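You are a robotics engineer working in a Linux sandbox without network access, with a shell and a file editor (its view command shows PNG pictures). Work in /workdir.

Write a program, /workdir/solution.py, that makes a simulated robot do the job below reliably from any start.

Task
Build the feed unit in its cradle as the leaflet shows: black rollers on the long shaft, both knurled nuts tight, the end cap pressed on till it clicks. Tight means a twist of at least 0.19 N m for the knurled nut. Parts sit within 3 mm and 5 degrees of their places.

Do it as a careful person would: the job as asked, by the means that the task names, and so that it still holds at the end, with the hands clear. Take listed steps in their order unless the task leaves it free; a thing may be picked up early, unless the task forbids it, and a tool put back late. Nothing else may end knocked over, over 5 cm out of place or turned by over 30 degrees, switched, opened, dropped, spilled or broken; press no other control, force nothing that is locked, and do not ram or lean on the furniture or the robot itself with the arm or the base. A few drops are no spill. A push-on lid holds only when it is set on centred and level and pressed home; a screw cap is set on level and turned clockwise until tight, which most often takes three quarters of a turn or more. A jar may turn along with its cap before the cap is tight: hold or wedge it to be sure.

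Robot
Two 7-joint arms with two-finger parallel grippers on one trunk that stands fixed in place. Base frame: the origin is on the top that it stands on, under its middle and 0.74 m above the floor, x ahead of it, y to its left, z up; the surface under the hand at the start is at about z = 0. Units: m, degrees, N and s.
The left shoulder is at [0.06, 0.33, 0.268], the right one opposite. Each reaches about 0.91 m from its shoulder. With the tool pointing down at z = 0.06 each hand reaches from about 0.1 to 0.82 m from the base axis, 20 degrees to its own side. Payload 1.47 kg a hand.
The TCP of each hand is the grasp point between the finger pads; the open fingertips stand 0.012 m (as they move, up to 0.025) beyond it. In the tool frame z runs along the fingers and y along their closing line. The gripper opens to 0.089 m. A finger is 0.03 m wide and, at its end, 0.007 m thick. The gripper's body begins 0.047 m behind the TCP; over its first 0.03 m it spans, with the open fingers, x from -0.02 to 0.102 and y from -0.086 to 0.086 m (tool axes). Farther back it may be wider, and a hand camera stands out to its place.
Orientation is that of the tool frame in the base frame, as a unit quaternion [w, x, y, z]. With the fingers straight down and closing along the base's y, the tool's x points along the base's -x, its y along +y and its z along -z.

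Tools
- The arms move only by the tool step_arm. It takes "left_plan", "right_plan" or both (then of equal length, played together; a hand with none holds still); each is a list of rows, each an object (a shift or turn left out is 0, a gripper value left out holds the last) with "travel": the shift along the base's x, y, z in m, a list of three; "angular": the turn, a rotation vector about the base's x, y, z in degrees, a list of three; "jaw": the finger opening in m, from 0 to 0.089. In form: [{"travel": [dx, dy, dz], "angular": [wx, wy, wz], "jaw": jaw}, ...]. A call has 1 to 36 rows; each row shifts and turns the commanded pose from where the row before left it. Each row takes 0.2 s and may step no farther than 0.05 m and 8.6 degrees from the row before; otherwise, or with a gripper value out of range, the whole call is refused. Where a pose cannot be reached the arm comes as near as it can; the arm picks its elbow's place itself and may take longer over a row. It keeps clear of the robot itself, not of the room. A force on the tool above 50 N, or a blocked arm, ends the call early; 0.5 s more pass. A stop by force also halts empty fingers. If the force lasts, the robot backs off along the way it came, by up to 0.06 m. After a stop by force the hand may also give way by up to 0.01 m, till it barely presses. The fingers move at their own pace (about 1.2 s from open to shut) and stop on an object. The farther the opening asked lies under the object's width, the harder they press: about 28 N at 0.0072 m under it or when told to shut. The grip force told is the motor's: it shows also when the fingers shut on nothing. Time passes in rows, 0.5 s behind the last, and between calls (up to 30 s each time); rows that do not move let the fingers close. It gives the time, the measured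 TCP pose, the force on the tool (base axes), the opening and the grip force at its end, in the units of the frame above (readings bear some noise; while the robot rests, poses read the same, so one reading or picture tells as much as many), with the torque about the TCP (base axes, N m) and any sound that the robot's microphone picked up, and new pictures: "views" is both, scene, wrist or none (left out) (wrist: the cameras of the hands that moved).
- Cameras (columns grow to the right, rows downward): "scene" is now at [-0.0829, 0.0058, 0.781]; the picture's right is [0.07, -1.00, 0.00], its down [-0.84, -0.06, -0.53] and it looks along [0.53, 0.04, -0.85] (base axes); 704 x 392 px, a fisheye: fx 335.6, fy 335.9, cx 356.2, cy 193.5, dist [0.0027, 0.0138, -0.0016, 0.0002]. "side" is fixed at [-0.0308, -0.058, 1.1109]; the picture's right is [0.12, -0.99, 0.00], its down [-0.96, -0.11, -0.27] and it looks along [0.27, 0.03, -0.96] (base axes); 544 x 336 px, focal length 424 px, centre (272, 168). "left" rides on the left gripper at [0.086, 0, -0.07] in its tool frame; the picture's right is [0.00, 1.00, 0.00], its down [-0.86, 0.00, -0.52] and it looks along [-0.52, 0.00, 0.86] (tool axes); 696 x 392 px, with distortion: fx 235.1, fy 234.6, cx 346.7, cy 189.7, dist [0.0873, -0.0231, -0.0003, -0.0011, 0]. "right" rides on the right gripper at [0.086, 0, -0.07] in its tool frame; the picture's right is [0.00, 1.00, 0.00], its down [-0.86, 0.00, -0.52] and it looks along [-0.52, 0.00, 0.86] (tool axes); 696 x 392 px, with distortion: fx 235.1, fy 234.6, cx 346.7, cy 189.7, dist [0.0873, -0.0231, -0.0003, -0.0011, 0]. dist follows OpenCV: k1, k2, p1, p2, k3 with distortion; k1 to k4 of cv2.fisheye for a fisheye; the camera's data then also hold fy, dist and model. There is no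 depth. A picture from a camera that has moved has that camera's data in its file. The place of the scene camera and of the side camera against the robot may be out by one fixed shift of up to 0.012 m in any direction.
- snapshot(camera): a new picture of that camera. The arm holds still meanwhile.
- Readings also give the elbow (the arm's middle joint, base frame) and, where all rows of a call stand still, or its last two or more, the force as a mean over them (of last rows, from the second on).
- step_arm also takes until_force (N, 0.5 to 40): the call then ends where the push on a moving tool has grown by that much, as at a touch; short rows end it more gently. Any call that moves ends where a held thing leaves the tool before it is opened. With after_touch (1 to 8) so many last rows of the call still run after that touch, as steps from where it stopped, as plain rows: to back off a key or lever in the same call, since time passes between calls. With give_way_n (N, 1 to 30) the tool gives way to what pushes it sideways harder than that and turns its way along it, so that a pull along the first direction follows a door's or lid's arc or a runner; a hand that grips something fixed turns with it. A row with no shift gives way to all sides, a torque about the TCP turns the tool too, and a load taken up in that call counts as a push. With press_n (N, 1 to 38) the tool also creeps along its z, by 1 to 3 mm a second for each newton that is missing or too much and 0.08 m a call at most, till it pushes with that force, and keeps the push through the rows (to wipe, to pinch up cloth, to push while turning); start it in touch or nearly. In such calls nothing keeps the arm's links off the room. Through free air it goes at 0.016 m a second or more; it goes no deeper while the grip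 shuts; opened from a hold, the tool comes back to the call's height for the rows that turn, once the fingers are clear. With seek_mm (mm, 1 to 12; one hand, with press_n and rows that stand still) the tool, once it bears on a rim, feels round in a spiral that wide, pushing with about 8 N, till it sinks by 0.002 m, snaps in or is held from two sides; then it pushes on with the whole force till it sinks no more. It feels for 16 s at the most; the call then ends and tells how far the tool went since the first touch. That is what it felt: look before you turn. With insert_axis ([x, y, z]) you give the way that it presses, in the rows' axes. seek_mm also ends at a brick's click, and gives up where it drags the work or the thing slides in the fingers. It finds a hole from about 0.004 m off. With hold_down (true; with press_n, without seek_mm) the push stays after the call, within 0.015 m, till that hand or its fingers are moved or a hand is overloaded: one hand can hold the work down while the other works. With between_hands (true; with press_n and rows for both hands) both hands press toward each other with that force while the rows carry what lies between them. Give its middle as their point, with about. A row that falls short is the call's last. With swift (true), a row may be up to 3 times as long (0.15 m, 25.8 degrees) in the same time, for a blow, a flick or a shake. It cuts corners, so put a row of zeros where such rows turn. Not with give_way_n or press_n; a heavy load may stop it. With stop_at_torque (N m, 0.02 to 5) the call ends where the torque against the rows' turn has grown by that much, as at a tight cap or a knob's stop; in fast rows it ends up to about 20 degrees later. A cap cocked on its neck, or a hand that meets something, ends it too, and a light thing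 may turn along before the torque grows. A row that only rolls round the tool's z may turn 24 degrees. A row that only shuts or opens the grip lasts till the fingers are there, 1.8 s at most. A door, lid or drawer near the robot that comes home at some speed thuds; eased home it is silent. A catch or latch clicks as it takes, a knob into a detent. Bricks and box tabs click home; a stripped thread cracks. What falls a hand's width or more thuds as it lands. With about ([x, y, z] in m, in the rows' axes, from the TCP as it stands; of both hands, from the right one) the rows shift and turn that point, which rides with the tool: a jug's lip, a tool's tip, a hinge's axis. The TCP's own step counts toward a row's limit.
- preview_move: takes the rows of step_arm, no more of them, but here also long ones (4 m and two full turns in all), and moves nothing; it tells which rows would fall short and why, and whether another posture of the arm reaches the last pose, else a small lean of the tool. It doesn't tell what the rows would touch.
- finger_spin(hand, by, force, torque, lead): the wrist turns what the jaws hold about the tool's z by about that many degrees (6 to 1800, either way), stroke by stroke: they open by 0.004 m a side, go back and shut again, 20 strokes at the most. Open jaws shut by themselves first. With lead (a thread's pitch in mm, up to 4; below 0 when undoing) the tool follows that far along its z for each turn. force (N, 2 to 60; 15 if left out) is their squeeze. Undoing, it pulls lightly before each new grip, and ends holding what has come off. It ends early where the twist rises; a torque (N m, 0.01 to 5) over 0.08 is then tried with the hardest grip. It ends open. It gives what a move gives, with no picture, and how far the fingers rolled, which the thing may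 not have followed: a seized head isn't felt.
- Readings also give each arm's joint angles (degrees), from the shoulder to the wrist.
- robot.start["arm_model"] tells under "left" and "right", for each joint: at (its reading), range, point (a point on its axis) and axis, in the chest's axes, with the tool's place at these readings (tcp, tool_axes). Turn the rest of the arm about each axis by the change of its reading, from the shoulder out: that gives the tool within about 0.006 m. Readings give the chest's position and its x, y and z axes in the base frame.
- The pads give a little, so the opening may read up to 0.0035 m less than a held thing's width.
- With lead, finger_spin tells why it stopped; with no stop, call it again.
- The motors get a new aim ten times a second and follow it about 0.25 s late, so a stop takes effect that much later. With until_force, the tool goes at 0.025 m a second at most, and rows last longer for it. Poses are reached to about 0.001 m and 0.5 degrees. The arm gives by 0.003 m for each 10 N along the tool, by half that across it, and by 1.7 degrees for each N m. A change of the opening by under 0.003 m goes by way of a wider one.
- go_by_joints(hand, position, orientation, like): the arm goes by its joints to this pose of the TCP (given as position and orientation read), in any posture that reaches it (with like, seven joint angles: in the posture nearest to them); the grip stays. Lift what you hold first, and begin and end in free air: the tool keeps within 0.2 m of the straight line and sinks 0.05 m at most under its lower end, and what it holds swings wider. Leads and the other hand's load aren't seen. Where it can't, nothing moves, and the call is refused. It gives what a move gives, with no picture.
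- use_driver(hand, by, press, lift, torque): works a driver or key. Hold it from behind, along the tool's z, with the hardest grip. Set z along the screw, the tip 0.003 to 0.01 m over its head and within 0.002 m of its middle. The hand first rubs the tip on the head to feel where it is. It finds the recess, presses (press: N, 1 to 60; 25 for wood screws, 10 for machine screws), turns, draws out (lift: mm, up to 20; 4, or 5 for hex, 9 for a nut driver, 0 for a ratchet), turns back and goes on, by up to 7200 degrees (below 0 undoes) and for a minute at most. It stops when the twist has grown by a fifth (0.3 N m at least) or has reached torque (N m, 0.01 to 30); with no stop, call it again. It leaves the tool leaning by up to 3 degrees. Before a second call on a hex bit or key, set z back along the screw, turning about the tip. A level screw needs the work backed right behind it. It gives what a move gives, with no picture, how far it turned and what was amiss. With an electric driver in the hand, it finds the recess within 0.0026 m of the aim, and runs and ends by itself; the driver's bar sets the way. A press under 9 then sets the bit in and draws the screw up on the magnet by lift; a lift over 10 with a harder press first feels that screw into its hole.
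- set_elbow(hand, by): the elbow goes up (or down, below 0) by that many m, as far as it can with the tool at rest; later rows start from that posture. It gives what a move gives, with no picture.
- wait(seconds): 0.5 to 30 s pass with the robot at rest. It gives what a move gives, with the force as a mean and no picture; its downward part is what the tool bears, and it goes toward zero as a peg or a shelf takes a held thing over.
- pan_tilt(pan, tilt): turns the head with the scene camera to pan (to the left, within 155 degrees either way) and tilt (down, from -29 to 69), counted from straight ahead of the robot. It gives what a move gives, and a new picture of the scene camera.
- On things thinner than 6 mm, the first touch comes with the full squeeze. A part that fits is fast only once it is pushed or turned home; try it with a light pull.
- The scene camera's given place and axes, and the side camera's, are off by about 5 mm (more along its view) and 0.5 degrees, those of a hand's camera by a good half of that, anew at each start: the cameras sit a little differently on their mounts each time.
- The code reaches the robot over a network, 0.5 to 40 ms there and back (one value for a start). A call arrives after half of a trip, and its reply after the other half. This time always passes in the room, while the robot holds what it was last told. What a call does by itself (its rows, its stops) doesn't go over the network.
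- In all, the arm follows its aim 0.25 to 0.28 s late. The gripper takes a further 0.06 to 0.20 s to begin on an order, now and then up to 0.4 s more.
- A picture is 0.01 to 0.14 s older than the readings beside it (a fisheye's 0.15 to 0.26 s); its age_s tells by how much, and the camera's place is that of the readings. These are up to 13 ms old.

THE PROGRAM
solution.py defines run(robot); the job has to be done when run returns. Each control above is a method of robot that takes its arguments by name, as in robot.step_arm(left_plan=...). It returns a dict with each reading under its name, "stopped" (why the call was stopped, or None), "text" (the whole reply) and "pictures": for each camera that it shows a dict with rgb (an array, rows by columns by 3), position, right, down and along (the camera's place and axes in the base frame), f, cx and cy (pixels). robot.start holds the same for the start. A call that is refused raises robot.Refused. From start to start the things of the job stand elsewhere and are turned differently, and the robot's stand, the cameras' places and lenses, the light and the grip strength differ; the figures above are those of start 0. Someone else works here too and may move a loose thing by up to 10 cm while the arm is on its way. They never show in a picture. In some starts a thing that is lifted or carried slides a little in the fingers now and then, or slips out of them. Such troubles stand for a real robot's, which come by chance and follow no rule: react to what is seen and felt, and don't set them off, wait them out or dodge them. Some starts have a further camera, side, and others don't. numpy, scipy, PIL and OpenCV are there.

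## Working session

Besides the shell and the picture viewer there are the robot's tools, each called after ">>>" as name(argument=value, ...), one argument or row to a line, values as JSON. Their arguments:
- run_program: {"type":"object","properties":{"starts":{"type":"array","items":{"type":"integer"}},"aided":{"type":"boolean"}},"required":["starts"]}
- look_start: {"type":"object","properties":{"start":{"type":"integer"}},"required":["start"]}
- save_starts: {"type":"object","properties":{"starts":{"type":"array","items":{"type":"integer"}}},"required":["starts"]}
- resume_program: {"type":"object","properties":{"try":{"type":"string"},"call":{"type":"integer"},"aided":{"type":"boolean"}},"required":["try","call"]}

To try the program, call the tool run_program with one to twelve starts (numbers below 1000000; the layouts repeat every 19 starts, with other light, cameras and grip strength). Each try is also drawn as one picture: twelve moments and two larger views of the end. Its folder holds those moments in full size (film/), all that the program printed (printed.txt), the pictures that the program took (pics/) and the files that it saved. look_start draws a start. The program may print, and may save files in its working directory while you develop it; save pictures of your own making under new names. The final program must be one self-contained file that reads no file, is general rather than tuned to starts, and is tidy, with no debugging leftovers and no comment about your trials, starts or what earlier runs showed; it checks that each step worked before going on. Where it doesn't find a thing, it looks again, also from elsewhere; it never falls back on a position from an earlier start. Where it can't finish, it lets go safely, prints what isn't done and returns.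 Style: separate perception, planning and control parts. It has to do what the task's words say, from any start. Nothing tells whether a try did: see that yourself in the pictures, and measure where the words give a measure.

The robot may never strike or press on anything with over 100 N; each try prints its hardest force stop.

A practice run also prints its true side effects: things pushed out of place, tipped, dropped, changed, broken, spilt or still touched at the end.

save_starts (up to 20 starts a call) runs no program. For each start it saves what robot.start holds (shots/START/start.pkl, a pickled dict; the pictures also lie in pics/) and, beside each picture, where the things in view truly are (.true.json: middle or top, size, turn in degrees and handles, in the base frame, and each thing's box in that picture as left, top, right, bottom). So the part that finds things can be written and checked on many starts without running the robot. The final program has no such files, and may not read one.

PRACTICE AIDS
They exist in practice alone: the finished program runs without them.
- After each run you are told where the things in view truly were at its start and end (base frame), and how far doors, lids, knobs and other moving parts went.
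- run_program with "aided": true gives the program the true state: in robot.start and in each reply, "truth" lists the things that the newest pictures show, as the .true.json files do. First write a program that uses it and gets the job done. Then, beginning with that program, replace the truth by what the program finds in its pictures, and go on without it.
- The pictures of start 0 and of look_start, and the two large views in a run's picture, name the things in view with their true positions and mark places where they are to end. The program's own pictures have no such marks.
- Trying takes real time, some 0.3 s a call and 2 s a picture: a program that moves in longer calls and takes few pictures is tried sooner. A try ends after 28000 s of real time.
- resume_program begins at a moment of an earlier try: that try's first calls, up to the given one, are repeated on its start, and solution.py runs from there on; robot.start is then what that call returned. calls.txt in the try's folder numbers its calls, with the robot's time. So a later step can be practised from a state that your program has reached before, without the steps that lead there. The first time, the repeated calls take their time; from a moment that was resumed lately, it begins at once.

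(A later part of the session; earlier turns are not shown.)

```bash
cd /workdir/dev; ls; wc -l src/*.py; cat src/a_head.py; cat build.sh
```

```text
ba.py
base0.py
build.sh
cam.py
data.py
dims.py
feat.py
feat2.py
g.py
g2.py
m0.npy
mont.py
plotw.py
sol.py
src
t_cal.py
t_fall.py
t_prev.py
t_show.py
t_survey.py
t_tiles.py
world0.pkl
world1.pkl
world10.pkl
world11.pkl
world12.pkl
world13.pkl
world14.pkl
world15.pkl
world16.pkl
world17.pkl
world18.pkl
world2.pkl
world3.pkl
world4.pkl
world5.pkl
world6.pkl
world7.pkl
world8.pkl
world9.pkl
x1.py
x2.py
   94 src/a_head.py
  534 src/b_see.py
  191 src/c_plan.py
   84 src/d_act.py
  903 total
"""Builds the feed unit in its cradle, step by step as its leaflet shows.

The file has four parts: the dimensions of the kit and the robot, perception (fitting the parts' outlines to the
hand cameras' pictures), planning (grasps, free spots and paths) and control (moves, fits and the order of the steps).
Lengths are in metres and angles in degrees, in the robot's base frame unless said otherwise.
"""
import copy
import functools
import itertools
from collections import namedtuple

import cv2
import numpy as np
from scipy.spatial.transform import Rotation

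MM = 0.001
UP = np.array([0.0, 0.0, 1.0])


# ======================================================================================================================
# Dimensions
# ======================================================================================================================

class Round:
    """A turned part: a stack of cylinders, each given as (radius, from height, to height) in mm, and its bore."""

    def __init__(self, name, steps, bore=0.0, open_ends=2):
        self.name = name
        self.steps = np.array(steps) * MM
        self.bore = bore * MM
        self.radius = self.steps[:, 0].max()
        self.height = self.steps[-1, 2]
        self.size = max(self.height, 2 * self.radius)
        self.mouths = [0.0, self.height][:open_ends if bore else 0]


class Slab:
    """A flat part. Holes are (along, across, radius) and posts are (along, radius, top), in mm from its middle."""

    def __init__(self, name, length, width, height, holes=(), posts=()):
        self.name = name
        self.length, self.width, self.height = length * MM, width * MM, height * MM
        self.holes = np.reshape(holes, (-1, 3)) * MM
        self.posts = np.reshape(posts, (-1, 3)) * MM
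        self.radius = np.hypot(self.length, self.width) / 2


BUSH = Round("flanged bush", [(6.7, 0, 10), (10, 10, 18)], 4.2)
SPACER = Round("spacer sleeve", [(8.5, 0, 12)], 5.4)
BLACK_ROLLER = Round("black roller", [(15, 0, 20)], 5.2)
WHITE_ROLLER = Round("white roller", [(15, 0, 20)], 5.2)
NUT = Round("knurled nut", [(8, 0, 5), (13, 5, 14)], 4.0)
PULLEY = Round("belt pulley", [(18, 0, 3), (14.5, 3, 11), (18, 11, 14)], 4.2)
CAP = Round("end cap", [(8.1, 0, 14)], 4.1, open_ends=1)
LONG_SHAFT = Round("long shaft", [(4, 0, 17), (5, 17, 83), (4, 83, 126.5)])
SHORT_SHAFT = Round("short shaft", [(4, 0, 17), (5, 17, 83), (4, 83, 102)])
FRAME = Slab("lower frame", 150, 44, 11, [(-15.5, 0, 7), (15.5, 0, 7)], [(-60, 6, 108), (60, 6, 108)])
PLATE = Slab("top plate", 150, 44, 10, [(-15.5, 0, 7), (15.5, 0, 7), (-60, 0, 4.3), (60, 0, 4.3)])
CRADLE = Slab("cradle", 199.5, 75.5, 8, [(a, b, 4.4) for a in (-92, 92) for b in (-29, 29)])
HOLDER = Slab("shaft holder", 88, 36, 22)
BLOCK = Slab("bush block", 76, 76, 12, [(a, b, 7) for a in (-22.5, 22.5) for b in (-22.5, 22.5)])
SMALL_PARTS = {BUSH: 4, SPACER: 4, BLACK_ROLLER: 2, WHITE_ROLLER: 2, NUT: 2, PULLEY: 1, CAP: 1}
LEAFLET_WIDTH, LEAFLET_HEIGHT, LEAFLET_LEAN = 0.43, 0.255, 0.62


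def turn_z(angle):
    return Rotation.from_euler("z", angle, degrees=True).as_matrix()


def turn_y(angle):
    return Rotation.from_euler("y", angle, degrees=True).as_matrix()


def heading(vector):
    return np.degrees(np.arctan2(vector[1], vector[0]))


def wrap(angle, period=360):
    return (angle + period / 2) % period - period / 2


def unit(vectors):
    return vectors / (np.linalg.norm(vectors, axis=-1, keepdims=True) + 1e-12)


def apart(a, b):
    """The distance between two points as seen from above."""
    return np.hypot(a[0] - b[0], a[1] - b[1])


def at_height(point, z):
    return np.array([point[0], point[1], z])


cd /workdir/dev; cat src/*.py > sol.py
```

```bash
cd /workdir/dev; cat src/c_plan.py; cat src/d_act.py
```

```text
# ======================================================================================================================
# Planning
# ======================================================================================================================

Pose = namedtuple("Pose", "place axes")

FINGERS_DOWN = np.diag([-1.0, 1.0, -1.0])
WIDE_OPEN = 0.089
TRAVEL_HEIGHT = 0.21
NEAREST = 0.25
ROLL_RANGE = (28, 332)
WRIST_RANGE = (0.155, 0.60)
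ROW_TRAVEL, ROW_TURN = 0.048, 8.4


def tool_axes(yaw, tilt=0.0):
    """Fingers down with the camera looking along yaw; a tilt swings the fingertips that way too."""
    return turn_z(yaw) @ turn_y(-tilt) @ FINGERS_DOWN


def leaning(direction, upright=UP):
    """The shortest rotation from upright to direction, as a rotation vector."""
    return unit(np.cross(upright, direction)) * np.arccos(np.clip(upright @ direction, -1, 1))


def yaw_and_lean(axes):
    lean = leaning(axes[:, 2], -UP)
    return heading(-Rotation.from_rotvec(-lean).apply(axes[:, 0])), lean


def roll_of(pose, shoulder):
    """The tool's yaw counted from the arm's own direction, which is what the last joint limits."""
    return (yaw_and_lean(pose.axes)[0] - heading(pose.place - shoulder)) % 360


def in_reach(pose, shoulder):
    """Whether the arm gets there with its elbow up, neither folded nor stretched."""
    flange = pose.place - 0.247 * pose.axes[:, 2]
    outward = at_height(flange - shoulder, 0)
    wrist = flange - 0.076 * unit(outward - (outward @ pose.axes[:, 2]) * pose.axes[:, 2])
    return (ROLL_RANGE[0] <= roll_of(pose, shoulder) <= ROLL_RANGE[1] and apart(wrist, shoulder) > WRIST_RANGE[0]
            and np.linalg.norm(wrist - shoulder) < WRIST_RANGE[1])


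def swing(start, start_roll, end, shoulder):
    """Poses from start to end, one a row, that keep off the arm's own foot and within the last joint's range."""
    def polar(pose, roll):
        return np.r_[heading(pose.place - shoulder), apart(pose.place, shoulder), roll, yaw_and_lean(pose.axes)[1]]

    def between(share):
        azimuth, radius, roll, *lean = first + share * (last - first)
        straight = start.place + share * (end.place - start.place)
        radius = max(apart(straight, shoulder), min(radius, NEAREST))
        return Pose(at_height(shoulder + turn_z(azimuth)[:, 0] * radius, straight[2]),
                    Rotation.from_rotvec(lean).as_matrix() @ tool_axes(azimuth + roll))

    first, last = polar(start, start_roll), polar(end, roll_of(end, shoulder))
    for count in itertools.count(1):
        poses = [between(share) for share in np.linspace(0, 1, count + 1)]
        if len(rows_through(poses)) == count:
            return poses[1:]


def rows_through(poses, longest=ROW_TRAVEL):
    """The rows of step_arm that lead straight from each pose to the next."""
    rows = []
    for start, end in zip(poses, poses[1:]):
        travel, turn = end.place - start.place, Rotation.from_matrix(end.axes @ start.axes.T).as_rotvec(degrees=True)
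        count = 1 + int(max(np.linalg.norm(travel) / longest, np.linalg.norm(turn) / ROW_TURN))
        rows += [{"travel": (travel / count).tolist(), "angular": (turn / count).tolist()} for _ in range(count)]
    return rows


def fingertip(jaw):
    """How far the fingertips stand beyond the TCP; the fingers swing on links."""
    return np.sqrt(0.055 ** 2 - (jaw / 2 - 0.009) ** 2) - 0.030


def hand_points(jaw):
    """Points on the undersides of the fingers, knuckles, body and camera, in the tool frame."""
    def patch(xs, ys, z):
        grid = np.meshgrid(*(np.linspace(a, b, 2 + int((b - a) / 12)) for a, b in (xs, ys)), z)
        return np.stack(grid, -1).reshape(-1, 3)

    half, tip = jaw / 2 / MM, fingertip(jaw) / MM
    one_side = [patch((-15, 15), (half, half + 7), tip), patch((-15, 15), (half + 7, half + 12), tip - 20),
                patch((-17, 17), (half, half + 28), tip - 44), patch((-17, 17), (half, min(half + 50, 86)), -38),
                patch((-20, 27), (0, 52), -47), patch((-38, 38), (0, 52), -75), patch((-46, 46), (0, 46), -140),
                patch((72, 108), (0, 14), -62), patch((42, 72), (0, 8), -93), patch((-56, -32), (0, 15), -78)]
    return np.concatenate([points * [1, side, 1] for points in one_side for side in (1, -1)]) * MM


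def columns(thing):
    """A thing as upright columns that stand on the bench: rows of x, y, top and radius."""
    def grid(along, across, height, radius):
        ticks = (np.linspace(-half, half, 2 + int(half / radius * 1.5)) for half in (along - radius, across - radius))
        return [(*thing.point(a, b, height), radius) for a, b in itertools.product(*ticks)]

    kind = thing.kind
    if kind is None:
        return [(*thing.point(LEAFLET_LEAN * z + 0.01, across, z + 0.005), 0.012)
                for z in np.linspace(0, LEAFLET_HEIGHT, 18)
                for across in np.linspace(-1, 1, 30) * (LEAFLET_WIDTH / 2 - 0.008)]
    if isinstance(kind, Slab):
        return (grid(kind.length / 2, kind.width / 2, kind.height, 5 * MM)
                + [(*thing.point(along, 0, top), radius) for along, radius, top in kind.posts])
    lying = np.hypot(*thing.axes[:2, 2])
    return [(*(thing.point(up=z) + lying * radius * UP), radius)
            for radius, low, high in kind.steps for z in np.linspace(low, high, 2 + int(lying * (high - low) / radius))]


class Obstacles:
    """What the hand has to keep clear of."""

    ROBOT_FEET = [(0.06, 0.33, 0.5, 0.066), (0.06, -0.33, 0.5, 0.066), (0.005, 0, 0.11, 0.068), (0, 0, 0.8, 0.03)]

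    def __init__(self, things):
        self.columns = np.array(self.ROBOT_FEET + [column for thing in things for column in columns(thing)])

    def distance(self, points):
        """The least distance from these points to any obstacle."""
        near = self.columns[np.linalg.norm(self.columns[:, :2] - points[0, :2], axis=1) < 0.2 + self.columns[:, 3]]
        beside = np.hypot(points[:, :1] - near[:, 0], points[:, 1:2] - near[:, 1]) - near[:, 3]
        return np.maximum(beside, points[:, 2:] - near[:, 2]).min(initial=0.2)

    def clearance(self, pose, jaw):
        return self.distance(pose.place + hand_points(jaw) @ pose.axes.T)


def resting_heights(things, kind):
    """A function that tells, for middles of a fallen part, how high above the bench it could have come to rest.

    The height is below zero where that room is taken by one of the things.
    """
    props = np.array([column for thing in things if thing.kind for column in columns(thing)])
    reach = kind.size / 2

    def floors(middles):
        spots, which = np.unique(np.round(middles[:, :2] / 0.005) * 0.005, axis=0, return_inverse=True)
        near = props[np.linalg.norm(props[:, :2] - spots.mean(axis=0), axis=1) < 0.1 + reach]
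        under = np.hypot(spots[:, :1] - near[:, 0], spots[:, 1:] - near[:, 1]) < near[:, 3] + reach
        heights = np.max(under * near[:, 2], axis=1, initial=0)[which.ravel()]
        for thing in things:
            x, y, z = np.abs((middles - (thing.middle if thing.kind else thing.point(0.1))) @ thing.axes).T
            if thing.kind is None:
                heights[(x < 0.1) & (y < LEAFLET_WIDTH / 2)] = -1
            elif isinstance(thing.kind, Slab):
                heights[(x < thing.kind.length / 2) & (y < thing.kind.width / 2) & (z < thing.kind.height / 2)] = -1
            else:
                heights[(np.hypot(x, y) < thing.kind.radius + 3 * MM) & (z < thing.kind.height / 2 + 2 * MM)] = -1
        return heights

    return floors


# How a part is held: its width between the fingers, the fingertips' height over its underside, and how far the hand
# stands off its middle (which keeps the frame's posts clear of the camera's box).
Hold = namedtuple("Hold", "width height offset")
HOLDS = {kind: Hold(*np.array(hold) * MM) for kind, hold in {
    BUSH: (20, 11.5, 0), SPACER: (17, 2.5, 0), BLACK_ROLLER: (30, 6, 0), WHITE_ROLLER: (30, 6, 0), NUT: (26, 4, 0),
    PULLEY: (36, 2, 0), CAP: (16.2, 3, 0), LONG_SHAFT: (8, 90, 0), SHORT_SHAFT: (8, 85, 0),
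    FRAME: (44, 2.5, 8), PLATE: (44, 2.5, 0)}.items()}
FINGER_ROOM = 8 * MM


def grasp_pose(thing, yaw, tilt):
    """The tool's pose for taking a thing that stands upright."""
    hold, axes = HOLDS[thing.kind], tool_axes(yaw, tilt)
    lean = np.radians(tilt)
    tips = thing.point(up=hold.height + 15 * MM * abs(np.sin(lean)))
    tips = tips + turn_z(yaw)[:, 0] * (12 * MM * np.sin(lean) - hold.offset)
    return Pose(tips - fingertip(hold.width) * axes[:, 2], axes)


def yaws_for(thing):
    """The yaws at which the fingers close on a thing properly."""
    return thing.yaw + np.array([0, 180]) if isinstance(thing.kind, Slab) else np.arange(0, 360, 10)


def carried(thing, pose):
    """A thing's pose in the frame of the tool that holds it."""
    return Thing(thing.kind, (thing.place - pose.place) @ pose.axes, pose.axes.T @ thing.axes)


def placing_pose(held, place, yaw):
    """The tool's pose at this yaw that stands the held thing upright at place."""
    axes = tool_axes(yaw)
    axes = Rotation.from_rotvec(-leaning(axes @ held.axes[:, 2])).as_matrix() @ axes
    return Pose(place - axes @ held.place, axes)


# ======================================================================================================================
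# Control
# ======================================================================================================================

class Trouble(Exception):
    """A step did not work."""


class Arm:
    """One arm with its gripper and camera."""

    def __init__(self, robot, name):
        self.robot, self.name, self.reply = robot, name, robot.start
        self.shoulder = np.add(robot.start["chest position"], robot.start["arm_model"][name]["point"][0])
        self.side = np.sign(self.shoulder[1])
        self.mount = np.zeros(6)
        self.parked = False

    def read(self, reading):
        return np.array(self.reply[f"{self.name}_{reading}"], float)

    @property
    def pose(self):
        return Pose(self.read("position"), Rotation.from_quat(np.roll(self.read("orientation"), -1)).as_matrix())

    @property
    def width(self):
        return float(self.read("gripper_width"))

    @property
    def roll(self):
        by_joint = 180 + self.side * self.read("joint angles")[6]
        return by_joint + wrap(roll_of(self.pose, self.shoulder) - by_joint)

    def step(self, rows, **options):
        """Plays the rows. Gives why they were stopped, or None."""
        self.parked = False
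        for first in range(0, len(rows), 36):
            self.reply = self.robot.step_arm(**{f"{self.name}_plan": rows[first:first + 36]}, **options)
            if self.reply["stopped"]:
                break
        return self.reply["stopped"]

    def grip(self, jaw):
        self.step([{"jaw": jaw}])

    def shift(self, travel, longest=ROW_TRAVEL, **options):
        pose = self.pose
        return self.step(rows_through([pose, pose._replace(place=pose.place + travel)], longest), **options)

    def route(self, goal, height):
        """The rows that lead up to at least this height, across and down to goal."""
        start = self.pose
        raised, over = (pose._replace(place=at_height(pose.place, max(height, pose.place[2]))) for pose in (start, goal))
        rows = rows_through([start, raised, *swing(raised, self.roll, over, self.shoulder), goal])
        return [row for row in rows if np.abs([row["travel"], row["angular"]]).max() > 1e-5] or rows[:1]

    def travel(self, goal, height=TRAVEL_HEIGHT, jaw=None):
        rows = self.route(goal, height)
        if jaw is not None:
            rows[0]["jaw"] = jaw
        stopped = self.step(rows)
        if stopped or np.linalg.norm(self.pose.place - goal.place) > 0.02:
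            raise Trouble(f"the {self.name} arm did not get to {np.round(goal.place, 3)}: {stopped}")

    def settle(self, goal, within=0.4 * MM, tries=6):
        """Goes straight to goal and corrects for the joints' friction until it is there."""
        self.step(rows_through([self.pose, goal]))
        for _ in range(tries):
            if apart(self.pose.place, goal.place) < within and abs(self.pose.place[2] - goal.place[2]) < max(within, 0.6 * MM):
                break
            self.shift(0.8 * (goal.place - self.pose.place))

    def park(self):
        if not self.parked:
            azimuth = 85 * self.side
            self.travel(Pose(at_height(self.shoulder + 0.35 * turn_z(azimuth)[:, 0], 0.35), tool_axes(azimuth + 180)), 0.3)
            self.parked = True

    def look(self):
        self.reply = self.robot.wait(seconds=0.5)
        return View(self.robot.snapshot(camera=self.name)["pictures"][self.name], self.mount)
```

```bash
cd /workdir/dev; cat x1.py
```

```text
import pickle,time
np.set_printoptions(precision=2,suppress=True,linewidth=200)
class Proxy:
    def __init__(s,r): s.r=r; s.start=r.start; s.Refused=r.Refused; s.n=0; s.f=open('trace.txt','w')
    def __getattr__(s,name):
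        def call(**kw):
            rep=getattr(s.r,name)(**kw); s.n+=1
            h=kw.get('hand') or ('left' if 'left_plan' in kw else 'right' if 'right_plan' in kw else None)
            o={k:v for k,v in kw.items() if not k.endswith('plan')}
            if h and h+'_position' in rep:
                print(s.n,rep['clock'],name,h,o,np.array(rep[h+'_position'])*1000,rep[h+'_wrist_force'],rep[h+'_gripper_width'],rep['stopped'],{k:v for k,v in rep.items() if k not in s.start and 'mean' not in k},file=s.f,flush=True)
            else: print(s.n,name,o,file=s.f)
            return rep
        return call
def locate(thing,view,radius,past=False):
    pts,tan=in_base(thing,outline(thing,view))
    t=np.arange(-radius,radius+1e-6,0.5*MM); d=np.array([(a,b,0) for a in t for b in t])
    sup=view.edge_support(pts+d[:,None],tan).mean(1); b=d[np.argmax(sup)]
    return fit_pose([view],lambda v: thing.moved(*(b[:2]+v*MM)),2,(2,1.5),past)
def run(robot):
    robot=Proxy(robot)
    L,R=Arm(robot,'left'),Arm(robot,'right')
    def use(a):
        (R if a is L else L).park(); return a
    use(R).travel(Pose(np.array([0.38,-0.17,0.33]),tool_axes(180)),0.3)
    cr=find_slabs([R.look()],CRADLE,(0.35,-0.1),(0.2,0.45))[0]
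    V=[]
    for a in (R,L):
        use(a); vs=[]
        for dx,dy,z,yaw in ((0.13,0.3,.25,-90),(0,0.3,.25,-90),(0,0.2,.25,180),(-0.07,0.05,.25,90),(0.13,0.1,.25,90),(0,0,.17,90),(0,0,.17,180),(0,0,.17,270)):
            p=Pose(cr.place+[dx,a.side*dy,z],tool_axes(yaw*a.side))
            if in_reach(p,a.shoulder): a.travel(p,0.17); vs.append(a.look())
        sg=[(v,0,f) for v in vs if v.overlooks(cr.place) for f in find_slabs([v],CRADLE,cr.place,0.05)[:1]]
        a.mount,(cr,)=calibrate(sg,[sg[0][2]],np.zeros(6)); print(a.name,a.mount*1000,cr.place*1000,cr.yaw,len(sg))
        for v in vs: v.remount(a.mount)
        V+=vs
    mid,half=cr.place,(0.33,0.42)
    things=find_round_parts(V,mid,half)+[frame_or_plate(t,V) for t in find_slabs(V,FRAME,mid,half)]+find_slabs(V,BLOCK,mid,half)+[find_leaflet(V,cr),cr]
    things=[t for t in things if t.place[1]-cr.place[1]<0.39]
    H=min(find_slabs(V,HOLDER,mid,half),key=lambda t:apart(t.place,cr.place+[0.07,0.275,0])); things.append(H)
    things+=[Thing(LONG_SHAFT,H.place+[0,0.024,0.005]),Thing(SHORT_SHAFT,H.place+[0,-0.024,0.005])]
    if cr.axes[1,0]<0: cr=cr.moved(dyaw=180)
    pickle.dump(dict(L=L.mount,R=R.mount,things=[(t.kind and t.kind.name,t.place,t.axes) for t in things]),open('state.pkl','wb'))
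    def pick(kind):
        best=[]
        for t in things:
            if t.kind is not kind: continue
            ob=Obstacles([o for o in things if o is not t])
            for yaw in yaws_for(t):
                g=grasp_pose(t,yaw,0); c=None
                for a in (L,R):
                    if in_reach(g,a.shoulder) and in_reach(g._replace(place=at_height(g.place,0.3)),a.shoulder):
                        c=c or ob.clearance(g,HOLDS[kind].width+FINGER_ROOM)
                        best.append((min(c,0.015)-0.004*a.parked-1e-5*abs(roll_of(g,a.shoulder)-a.roll),c,a,t,yaw))
        _,c,a,t,yaw=max(best,key=lambda b:b[0]); use(a); things.remove(t)
        g=grasp_pose(t,yaw,0); a.travel(g._replace(place=at_height(g.place,TRAVEL_HEIGHT)),jaw=WIDE_OPEN)
        t0=t
        if kind in SMALL_PARTS or isinstance(kind,Slab): t=fit_on_table(t,[a.look()])
        t1=t; g=grasp_pose(t,yaw,0)
        a.grip(HOLDS[kind].width+FINGER_ROOM)
        a.settle(g._replace(place=g.place+UP*(kind.height-HOLDS[kind].height+0.012)),1*MM,2)
        v=a.look()
        if kind in SMALL_PARTS: t=locate(t,v,3*MM)
        g=grasp_pose(t,yaw,0); a.settle(g,0.6*MM,3); a.grip(0); 
        h=carried(t,a.pose); dy=h.place[1]; h.place[1]=0; 
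        if isinstance(kind,Slab): h.axes=np.round(h.axes)
        v=a.look()
        print('##',robot.n,kind.name,a.name,'yaw',yaw,'clr %.1f'%(c*1000),t0.place[:2]*1000,(t1.place-t0.place)[:2]*1000,(t.place-t1.place)[:2]*1000,'%.2f'%t.score,'w',a.width,h.place*1000,'dy %.1f'%(dy*1000),inhand(a,h,v))
        return a,h
    def inhand(a,h,v):
        if h.kind not in SMALL_PARTS: return
        p=a.pose; t=locate(Thing(h.kind,p.place+p.axes@h.place,p.axes@h.axes),v,3*MM); return np.r_[(carried(t,p).place-h.place)[:2]*1000,t.score]
    def put(kind,along,seat,entry,tip=None,low=None):
        a,h=pick(kind); tgt=cr.point(along*MM); hz=max(TRAVEL_HEIGHT,0.165+h.place[2])
        yaws=[cr.yaw,cr.yaw+180]
        if kind is BUSH and seat<50: yaws=[cr.yaw+180*(along>0)]
        if kind is NUT: yaws=[heading(tgt-a.shoulder)+180]
        yaw=min([y for y in yaws if in_reach(placing_pose(h,tgt,y),a.shoulder)],key=lambda y:abs(roll_of(placing_pose(h,tgt,y),a.shoulder)-a.roll))
        P=lambda z:placing_pose(h,at_height(tgt,z*MM),yaw)
        Z=lambda:(a.pose.place+a.pose.axes@h.place-at_height(tgt,0))*1000
        a.travel(P(0)._replace(place=at_height(P(0).place,hz)),hz)
        a.settle(P(entry+30),1*MM,0); v=a.look(); out=f'   n{robot.n} inhand {inhand(a,h,v)}'
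        if tip:
            T=locate(Thing(Round('tip',[(4,0,10)],0),at_height(tgt,(tip-10)*MM)),v,4*MM); out+=f' tip {(T.place-tgt)[:2]*1000} {T.score:.2f}'
            if T.score>0.3: tgt=at_height(T.place,0)
        a.settle(P(entry+2)); out+=f' at {Z()}'
        low=low or seat
        for k in range(3):
            st=a.shift(-UP*(Z()[2]-low+(2 if low==seat else 0))*MM,0.003,until_force=4); out+=f' > {Z()} {bool(st)} {a.read("wrist_force")}'
            if Z()[2]<low+1.5 or kind is NUT: break
            a.step([{'travel':[0,0,0]}]*3,press_n=25 if kind is CAP else 8,seek_mm=4); out+=f'\n      seek {Z()} {a.reply["stopped"]}'
        if kind is NUT:
            for k in range(4):
                a.reply=robot.finger_spin(hand=a.name,by=1080,lead=1.25,torque=0.25); out+=f'\n      spin {Z()} {a.reply["text"][:500]}'
                if 'twist' in str(a.reply['stopped']): break
        print(out,flush=True)
        a.grip(HOLDS[kind].width+FINGER_ROOM); a.shift(UP*max(0.02,TRAVEL_HEIGHT-a.pose.place[2])); a.grip(WIDE_OPEN); a.look()
    put(FRAME,0,8,15.5)
    for s in (1,-1): put(BUSH,15.5*s,9,19)
    put(LONG_SHAFT,15.5,10,27); put(SHORT_SHAFT,-15.5,10,27)
    for z in (27,59):
        put(SPACER,15.5,z,136.5,136.5,70); put(SPACER,-15.5,z,112,112,70)
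        put(BLACK_ROLLER,15.5,z+12,136.5,136.5,max(66,z+12)); put(WHITE_ROLLER,-15.5,z+12,112,112,max(66,z+12))
    put(PLATE,0,94,136.5)
    put(BUSH,15.5,94,136.5,136.5); put(BUSH,-15.5,94,112,112)
    for s in (1,-1): put(NUT,60*s,104,116,116)
    put(PULLEY,15.5,112,136.5,136.5); put(CAP,15.5,126.5,136.5,136.5)
    L.park();R.park()
```

```bash
cd /workdir/dev; sed -n 1,290p src/b_see.py
```

```text
# ======================================================================================================================
# Perception
# ======================================================================================================================

class Thing:
    """A part and its pose: the middle of its underside and its axes."""

    def __init__(self, kind, place, axes=np.eye(3), score=0.0):
        self.kind, self.place, self.axes, self.score = kind, np.array(place, float), axes, score

    @property
    def yaw(self):
        return heading(self.axes[:, 0])

    @classmethod
    def tumbled(cls, kind, middle, axis, score=0.0):
        """A turned part given by its middle and the direction from its underside to its top."""
        axis = unit(np.asarray(axis))
        level = unit(np.cross(UP + [1e-6, 0, 0], axis))
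        return cls(kind, middle - axis * kind.height / 2, np.c_[np.cross(level, axis), level, axis], score)

    @property
    def middle(self):
        return self.point(up=self.kind.height / 2)

    @property
    def lean(self):
        return np.degrees(np.arccos(np.clip(self.axes[2, 2], -1, 1)))

    def extent(self):
        """The heights of a turned part's lowest and highest points."""
        heights = self.place[2] + self.kind.steps[:, 1:] * self.axes[2, 2]
        spread = self.kind.steps[:, :1] * np.hypot(*self.axes[:2, 2])
        return (heights - spread).min(), (heights + spread).max()

    def point(self, along=0.0, across=0.0, up=0.0):
        return self.place + self.axes @ [along, across, up]

    def moved(self, dx=0.0, dy=0.0, dyaw=0.0):
        return Thing(self.kind, self.place + [dx, dy, 0], turn_z(dyaw) @ self.axes if dyaw else self.axes, self.score)


def edge_field(rgb):
    """For each pixel a complex number: the strength of the edge there, from 0 to 1, at twice its normal's angle."""
    dx, dy = (cv2.Sobel(rgb, cv2.CV_32F, *order) / 4 for order in ((1, 0), (0, 1)))
    xx, yy, xy = (np.einsum("ijk,ijk->ij", a, b) for a, b in ((dx, dx), (dy, dy), (dx, dy)))
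    return (xx - yy + 2j * xy) / (xx + yy + 12 ** 2)


class View:
    """A hand camera's picture. mount corrects the camera's stated pose: a shift and a turn in its own axes."""

    def __init__(self, picture, mount=np.zeros(6)):
        self.rgb = picture["rgb"].astype(np.float32)
        u, _, vt = np.linalg.svd(np.array([picture["right"], picture["down"], picture["along"]], float).T)
        self.stated = np.array(picture["position"], float), u @ vt
        self.focal = np.array([picture["f"], picture.get("fy", picture["f"])])
        self.centre = np.array([picture["cx"], picture["cy"]])
        self.distortion = np.array(picture.get("dist", np.zeros(5)), float)
        self.eye = self.axes = None
        self.remount(mount)

    def remount(self, mount):
        eye, axes = self.stated
        self.eye, self.axes = eye + axes @ mount[:3], axes @ Rotation.from_rotvec(mount[3:]).as_matrix()

    def project(self, points):
        local = (np.asarray(points) - self.eye) @ self.axes
        depth = np.maximum(local[..., 2], 1e-3)
        x, y = local[..., 0] / depth, local[..., 1] / depth
        k1, k2, p1, p2, k3 = self.distortion
        r2 = np.minimum(x * x + y * y, 3.0)
        gain = 1 + r2 * (k1 + r2 * (k2 + r2 * k3))
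        bent = np.stack([x * gain + 2 * p1 * x * y + p2 * (r2 + 2 * x * x),
                         y * gain + 2 * p2 * x * y + p1 * (r2 + 2 * y * y)], -1)
        return bent * self.focal + self.centre

    def shows(self, points, past_fingers=True):
        """Which points lie in the picture and, if asked, clear of the open fingers."""
        pixels = self.project(points)
        inside = np.all((pixels > 3) & (pixels < np.array(self.rgb.shape[1::-1]) - 4), axis=-1)
        x, y = np.moveaxis((pixels - self.centre) / self.focal, -1, 0)
        fingers = (y > 0.12) & (abs(x) > 0.34) & (abs(x) < 0.50 + 0.9 * y) | (y > 0.75)
        return inside & ~fingers if past_fingers else inside

    def overlooks(self, points):
        """Which points show steeply enough from above to be judged."""
        rays = np.asarray(points) - self.eye
        return self.shows(points) & (np.linalg.norm(rays[..., :2], axis=-1) < -1.3 * rays[..., 2])

    def edge_field(self):
        field = (edge_field(self.rgb) + edge_field(self.hues.rgb)) / 2
        return np.dstack([field.real, field.imag])

    def hues(self):
        """The same view with the brightness taken out, so that gleams and shadows make no edges."""
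        view = copy.copy(self)
        smooth = cv2.GaussianBlur(self.rgb, (0, 0), 0.6) + 8
        view.rgb = 300 * smooth / smooth.sum(axis=-1, keepdims=True)
        return view

    def sample(self, pixels):
        grid = pixels.reshape(-1, pixels.shape[-2], 2).astype(np.float32)
        values = cv2.remap(self.rgb, grid, None, cv2.INTER_CUBIC, borderMode=cv2.BORDER_REPLICATE)
        return values.reshape(pixels.shape[:-1] + (3,))

    def colours(self, points):
        return self.sample(self.project(points))

    def normals(self, points, tangents):
        along = unit(self.project(points + 1e-4 * tangents) - self.project(points))
        return np.stack([along[..., 1], -along[..., 0]], -1)

    def nearest_edges(self, points, tangents, reach):
        """For each outline point, the strongest edge within reach pixels across it: pixel, normal and strength."""
        pixels, normals = self.project(points), self.normals(points, tangents)
        offsets = np.arange(-reach - 1.0, reach + 1.01, 0.25)
        profile = self.sample(pixels[:, None] + offsets[:, None] * normals[:, None])
        step = np.linalg.norm(profile[:, 6:] - profile[:, :-6], axis=-1)
        before, here, after, offsets = step[:, :-2], step[:, 1:-1], step[:, 2:], offsets[4:-4]
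        peaks = here * ((here >= before) & (here > after))
        best = np.arange(len(points)), np.argmax(peaks * np.exp(-0.5 * (offsets / reach) ** 2), axis=1)
        bend = np.maximum(2 * here[best] - before[best] - after[best], 1e-6)
        found = offsets[best[1]] + np.clip(0.125 * (after[best] - before[best]) / bend, -0.125, 0.125)
        return pixels + found[:, None] * normals, normals, peaks[best]

    def edge_support(self, points, tangents):
        """From 0 to 1 for each outline point: how clearly an edge runs through it in the outline's direction."""
        pixels, normals = self.project(points), self.normals(points, tangents)
        along = normals[..., ::-1] * [1, -1]
        across_step, along_step = (np.linalg.norm(self.sample(pixels + d) - self.sample(pixels - d), axis=-1)
                                   for d in (normals, along))
        return np.maximum(across_step - along_step, 0) / (across_step + 12)


def circle(radius, z=0.0, count=40, x=0.0, y=0.0):
    """Points and tangents of a level circle."""
    angles = np.linspace(0, 2 * np.pi, count, endpoint=False)
    cos, sin, zero = np.cos(angles), np.sin(angles), np.zeros(count)
    return np.stack([x + radius * cos, y + radius * sin, zero + z], 1), np.stack([-sin, cos, zero], 1)


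def line(start, end, spacing):
    """Points and tangents of a straight edge."""
    start, end = np.array(start, float), np.array(end, float)
    count = max(1, int(np.linalg.norm(end - start) / spacing))
    return start + np.outer((np.arange(count) + 0.5) / count, end - start), np.tile(unit(end - start), (count, 1))


def joined(pieces):
    return tuple(np.concatenate(column) for column in zip(*pieces))


def flanks(radius, low, high, eye, spacing, x=0.0):
    """The two side edges of an upright cylinder as seen from eye."""
    side = radius * unit(np.array([-eye[1], eye[0] - x, 0.0]))
    return [line(sign * side + [x, 0, low], sign * side + [x, 0, high], spacing) for sign in (1, -1)]


def round_outline(kind, eye):
    """The edges of a turned part that show from eye, in the part's own frame."""
    points, tangents = joined([rims(kind)] + [edge for step in kind.steps for edge in flanks(*step, eye, 2 * MM)])
    rays = unit(eye - points) + 1e-9
    radius, low, high = (kind.steps + 0.5 * MM * np.array([-1, 1, -1])).T[..., None]
    square, mixed = np.sum(rays[:, :2] ** 2, axis=1), np.sum(rays[:, :2] * points[:, :2], axis=1)
    root = np.sqrt(np.maximum(mixed ** 2 - square * (np.sum(points[:, :2] ** 2, axis=1) - radius ** 2), 0))
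    ends = (np.array([low, high]) - points[:, 2]) / rays[:, 2]
    enters = np.maximum(np.maximum((-mixed - root) / square, ends.min(axis=0)), 0)
    visible = np.all(np.minimum((root - mixed) / square, ends.max(axis=0)) <= enters, axis=0)
    return points[visible], tangents[visible]


@functools.lru_cache(maxsize=None)
def rims(kind):
    """The round edges of a turned part: its bore's mouths and its outer corners."""
    chamfer = 0.2 * MM
    pieces = [circle(kind.bore, z, 24) for z in kind.mouths]
    radii = np.r_[0, kind.steps[:, 0], 0]
    for below, above, (radius, low, high) in zip(radii, radii[2:], kind.steps):
        pieces += [circle(radius - chamfer, z, 36)
                   for z, next_radius in ((low + chamfer, below), (high - chamfer, above)) if next_radius < radius]
    return joined(pieces)


def slab_outline(kind, eye):
    """The edges of a flat part that show from eye, in the part's own frame."""
    corners = np.array([[1, 1, 0], [-1, 1, 0], [-1, -1, 0], [1, -1, 0]]) * [kind.length / 2, kind.width / 2, 0]
    pieces = [circle(radius, kind.height, 24, x, y) for x, y, radius in kind.holes]
    for start, end in zip(corners, np.roll(corners, -1, axis=0)):
        pieces.append(line(start + kind.height * UP, end + kind.height * UP, 4 * MM))
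        middle = (start + end) / 2
        if (eye - middle) @ unit(middle) > 0.3 * eye[2]:
            pieces.append(line(start, end, 8 * MM))
    return joined(pieces)


def outline(thing, view):
    """A thing's visible edges in its own frame."""
    eye = (view.eye - thing.place) @ thing.axes
    return (round_outline if isinstance(thing.kind, Round) else slab_outline)(thing.kind, eye)


def in_base(thing, edges):
    return thing.place + edges[0] @ thing.axes.T, edges[1] @ thing.axes.T


def match_edges(thing, view, reach, past_fingers=True):
    """Pairs a thing's outline with edges in the picture. Gives a function from a pose to the misfits in pixels."""
    edges = outline(thing, view)
    points, tangents = in_base(thing, edges)
    found, normals, strength = view.nearest_edges(points, tangents, reach)
    weights = strength / (strength + 20) * view.shows(points, past_fingers)
    return lambda posed: weights * np.sum((view.project(in_base(posed, edges)[0]) - found) * normals, axis=1)


def robust_step(misfit, values, tolerance):
    """One linearised step towards the values with the least misfit, giving little weight to outliers."""
    errors = misfit(values)
    slopes = np.stack([(misfit(values + nudge) - errors) / 0.02 for nudge in 0.02 * np.eye(len(values))], 1)
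    step = np.zeros(len(values))
    for scale in tolerance * np.array([8, 4, 2, 1, 1, 1]):
        weighted = slopes.T / (1 + ((errors + slopes @ step) / scale) ** 2)
        step = -np.linalg.solve(weighted @ slopes + 0.01 * np.eye(len(values)), weighted @ errors)
    return values + step


def fit_pose(views, pose_of, freedoms, reaches=(3, 2, 1.5), past_fingers=True):
    """Adjusts the values that pose_of turns into a Thing (in mm or degrees) until its outline lies on edges."""
    values = np.zeros(freedoms)
    for reach in reaches:
        misfits = [match_edges(pose_of(values), view, reach, past_fingers) for view in views]
        values = robust_step(lambda v: np.concatenate([misfit(pose_of(v)) for misfit in misfits]), values, 0.15 * reach)
    thing = pose_of(values)
    thing.score = np.mean([agreement(thing, view, past_fingers) for view in views])
    return thing


def agreement(thing, view, past_fingers=True):
    """From 0 to 1: how much of a thing's outline the picture bears out. Edges of one direction alone count for little."""
    points, tangents = in_base(thing, outline(thing, view))
    shown = view.shows(points, past_fingers)
    found, normals, strength = view.nearest_edges(points, tangents, 1.5)
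    close = np.exp(-0.5 * np.sum((found - view.project(points)) ** 2, axis=1)) * (strength > 0)
    borne = np.linalg.det(normals.T * (close * view.edge_support(points, tangents) * shown) @ normals)
    return float(np.sqrt(abs(borne) / (np.linalg.det(normals.T @ normals) + 1e-6)) / max(shown.mean(), 0.7))


def support(thing, view, shifts=np.zeros(3)):
    """From 0 to 1, for each of the shifts: how clearly edges run along the thing's outline when it is shifted so."""
    points, tangents = in_base(thing, outline(thing, view))
    return view.edge_support(points + shifts[..., None, :], tangents).mean(axis=-1)


def fit_on_table(thing, views, reaches=(3, 2, 1.5)):
    """Refines where a thing stands, keeping its height."""
    if isinstance(thing.kind, Round):
        return fit_pose(views, lambda v: thing.moved(*v * MM), 2, reaches)
    return fit_pose(views, lambda v: thing.moved(v[0] * MM, v[1] * MM, v[2]), 3, reaches)


class EdgeMap:
    """The edges that several views show on the level plane at height z, as seen from straight above.

    Edges that truly lie on the plane add up over the views while all others wash out.
    """

    def __init__(self, views, z, cell, middle, half):
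        counts = [cv2.getOptimalDFTSize(int(2 * h / cell)) for h in np.broadcast_to(half, 2)]
        ticks = [centre + cell * (np.arange(count) - count / 2) for centre, count in zip(middle, counts)]
        self.points, self.cell = np.stack(np.meshgrid(*ticks, z), -1)[:, :, 0].astype(np.float32), cell
        total, seen = 0, 0
        for view in views:
            valid = view.overlooks(self.points)
            total, seen = total + valid * edge_field(view.colours(self.points)), seen + valid
        self.spectrum = np.fft.fft2(total / np.maximum(seen, 1))

    def response(self, points, tangents):
        """For each cell, how well the edges round it follow this level outline."""
        stencil = np.zeros(self.spectrum.shape, complex)
        columns, rows = np.round(points[:, :2] / self.cell).astype(int).T
        np.add.at(stencil, (rows, columns), (tangents[:, 1] - 1j * tangents[:, 0]) ** 2 / len(points))
        return np.fft.ifft2(self.spectrum * np.conj(np.fft.fft2(stencil))).real

    @staticmethod
    def peaks(response, least, count):
        tops = np.argwhere((response == cv2.dilate(response, np.ones((11, 11)))) & (response > least))
        return sorted(map(tuple, tops), key=lambda cell: -response[cell])[:count]
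```

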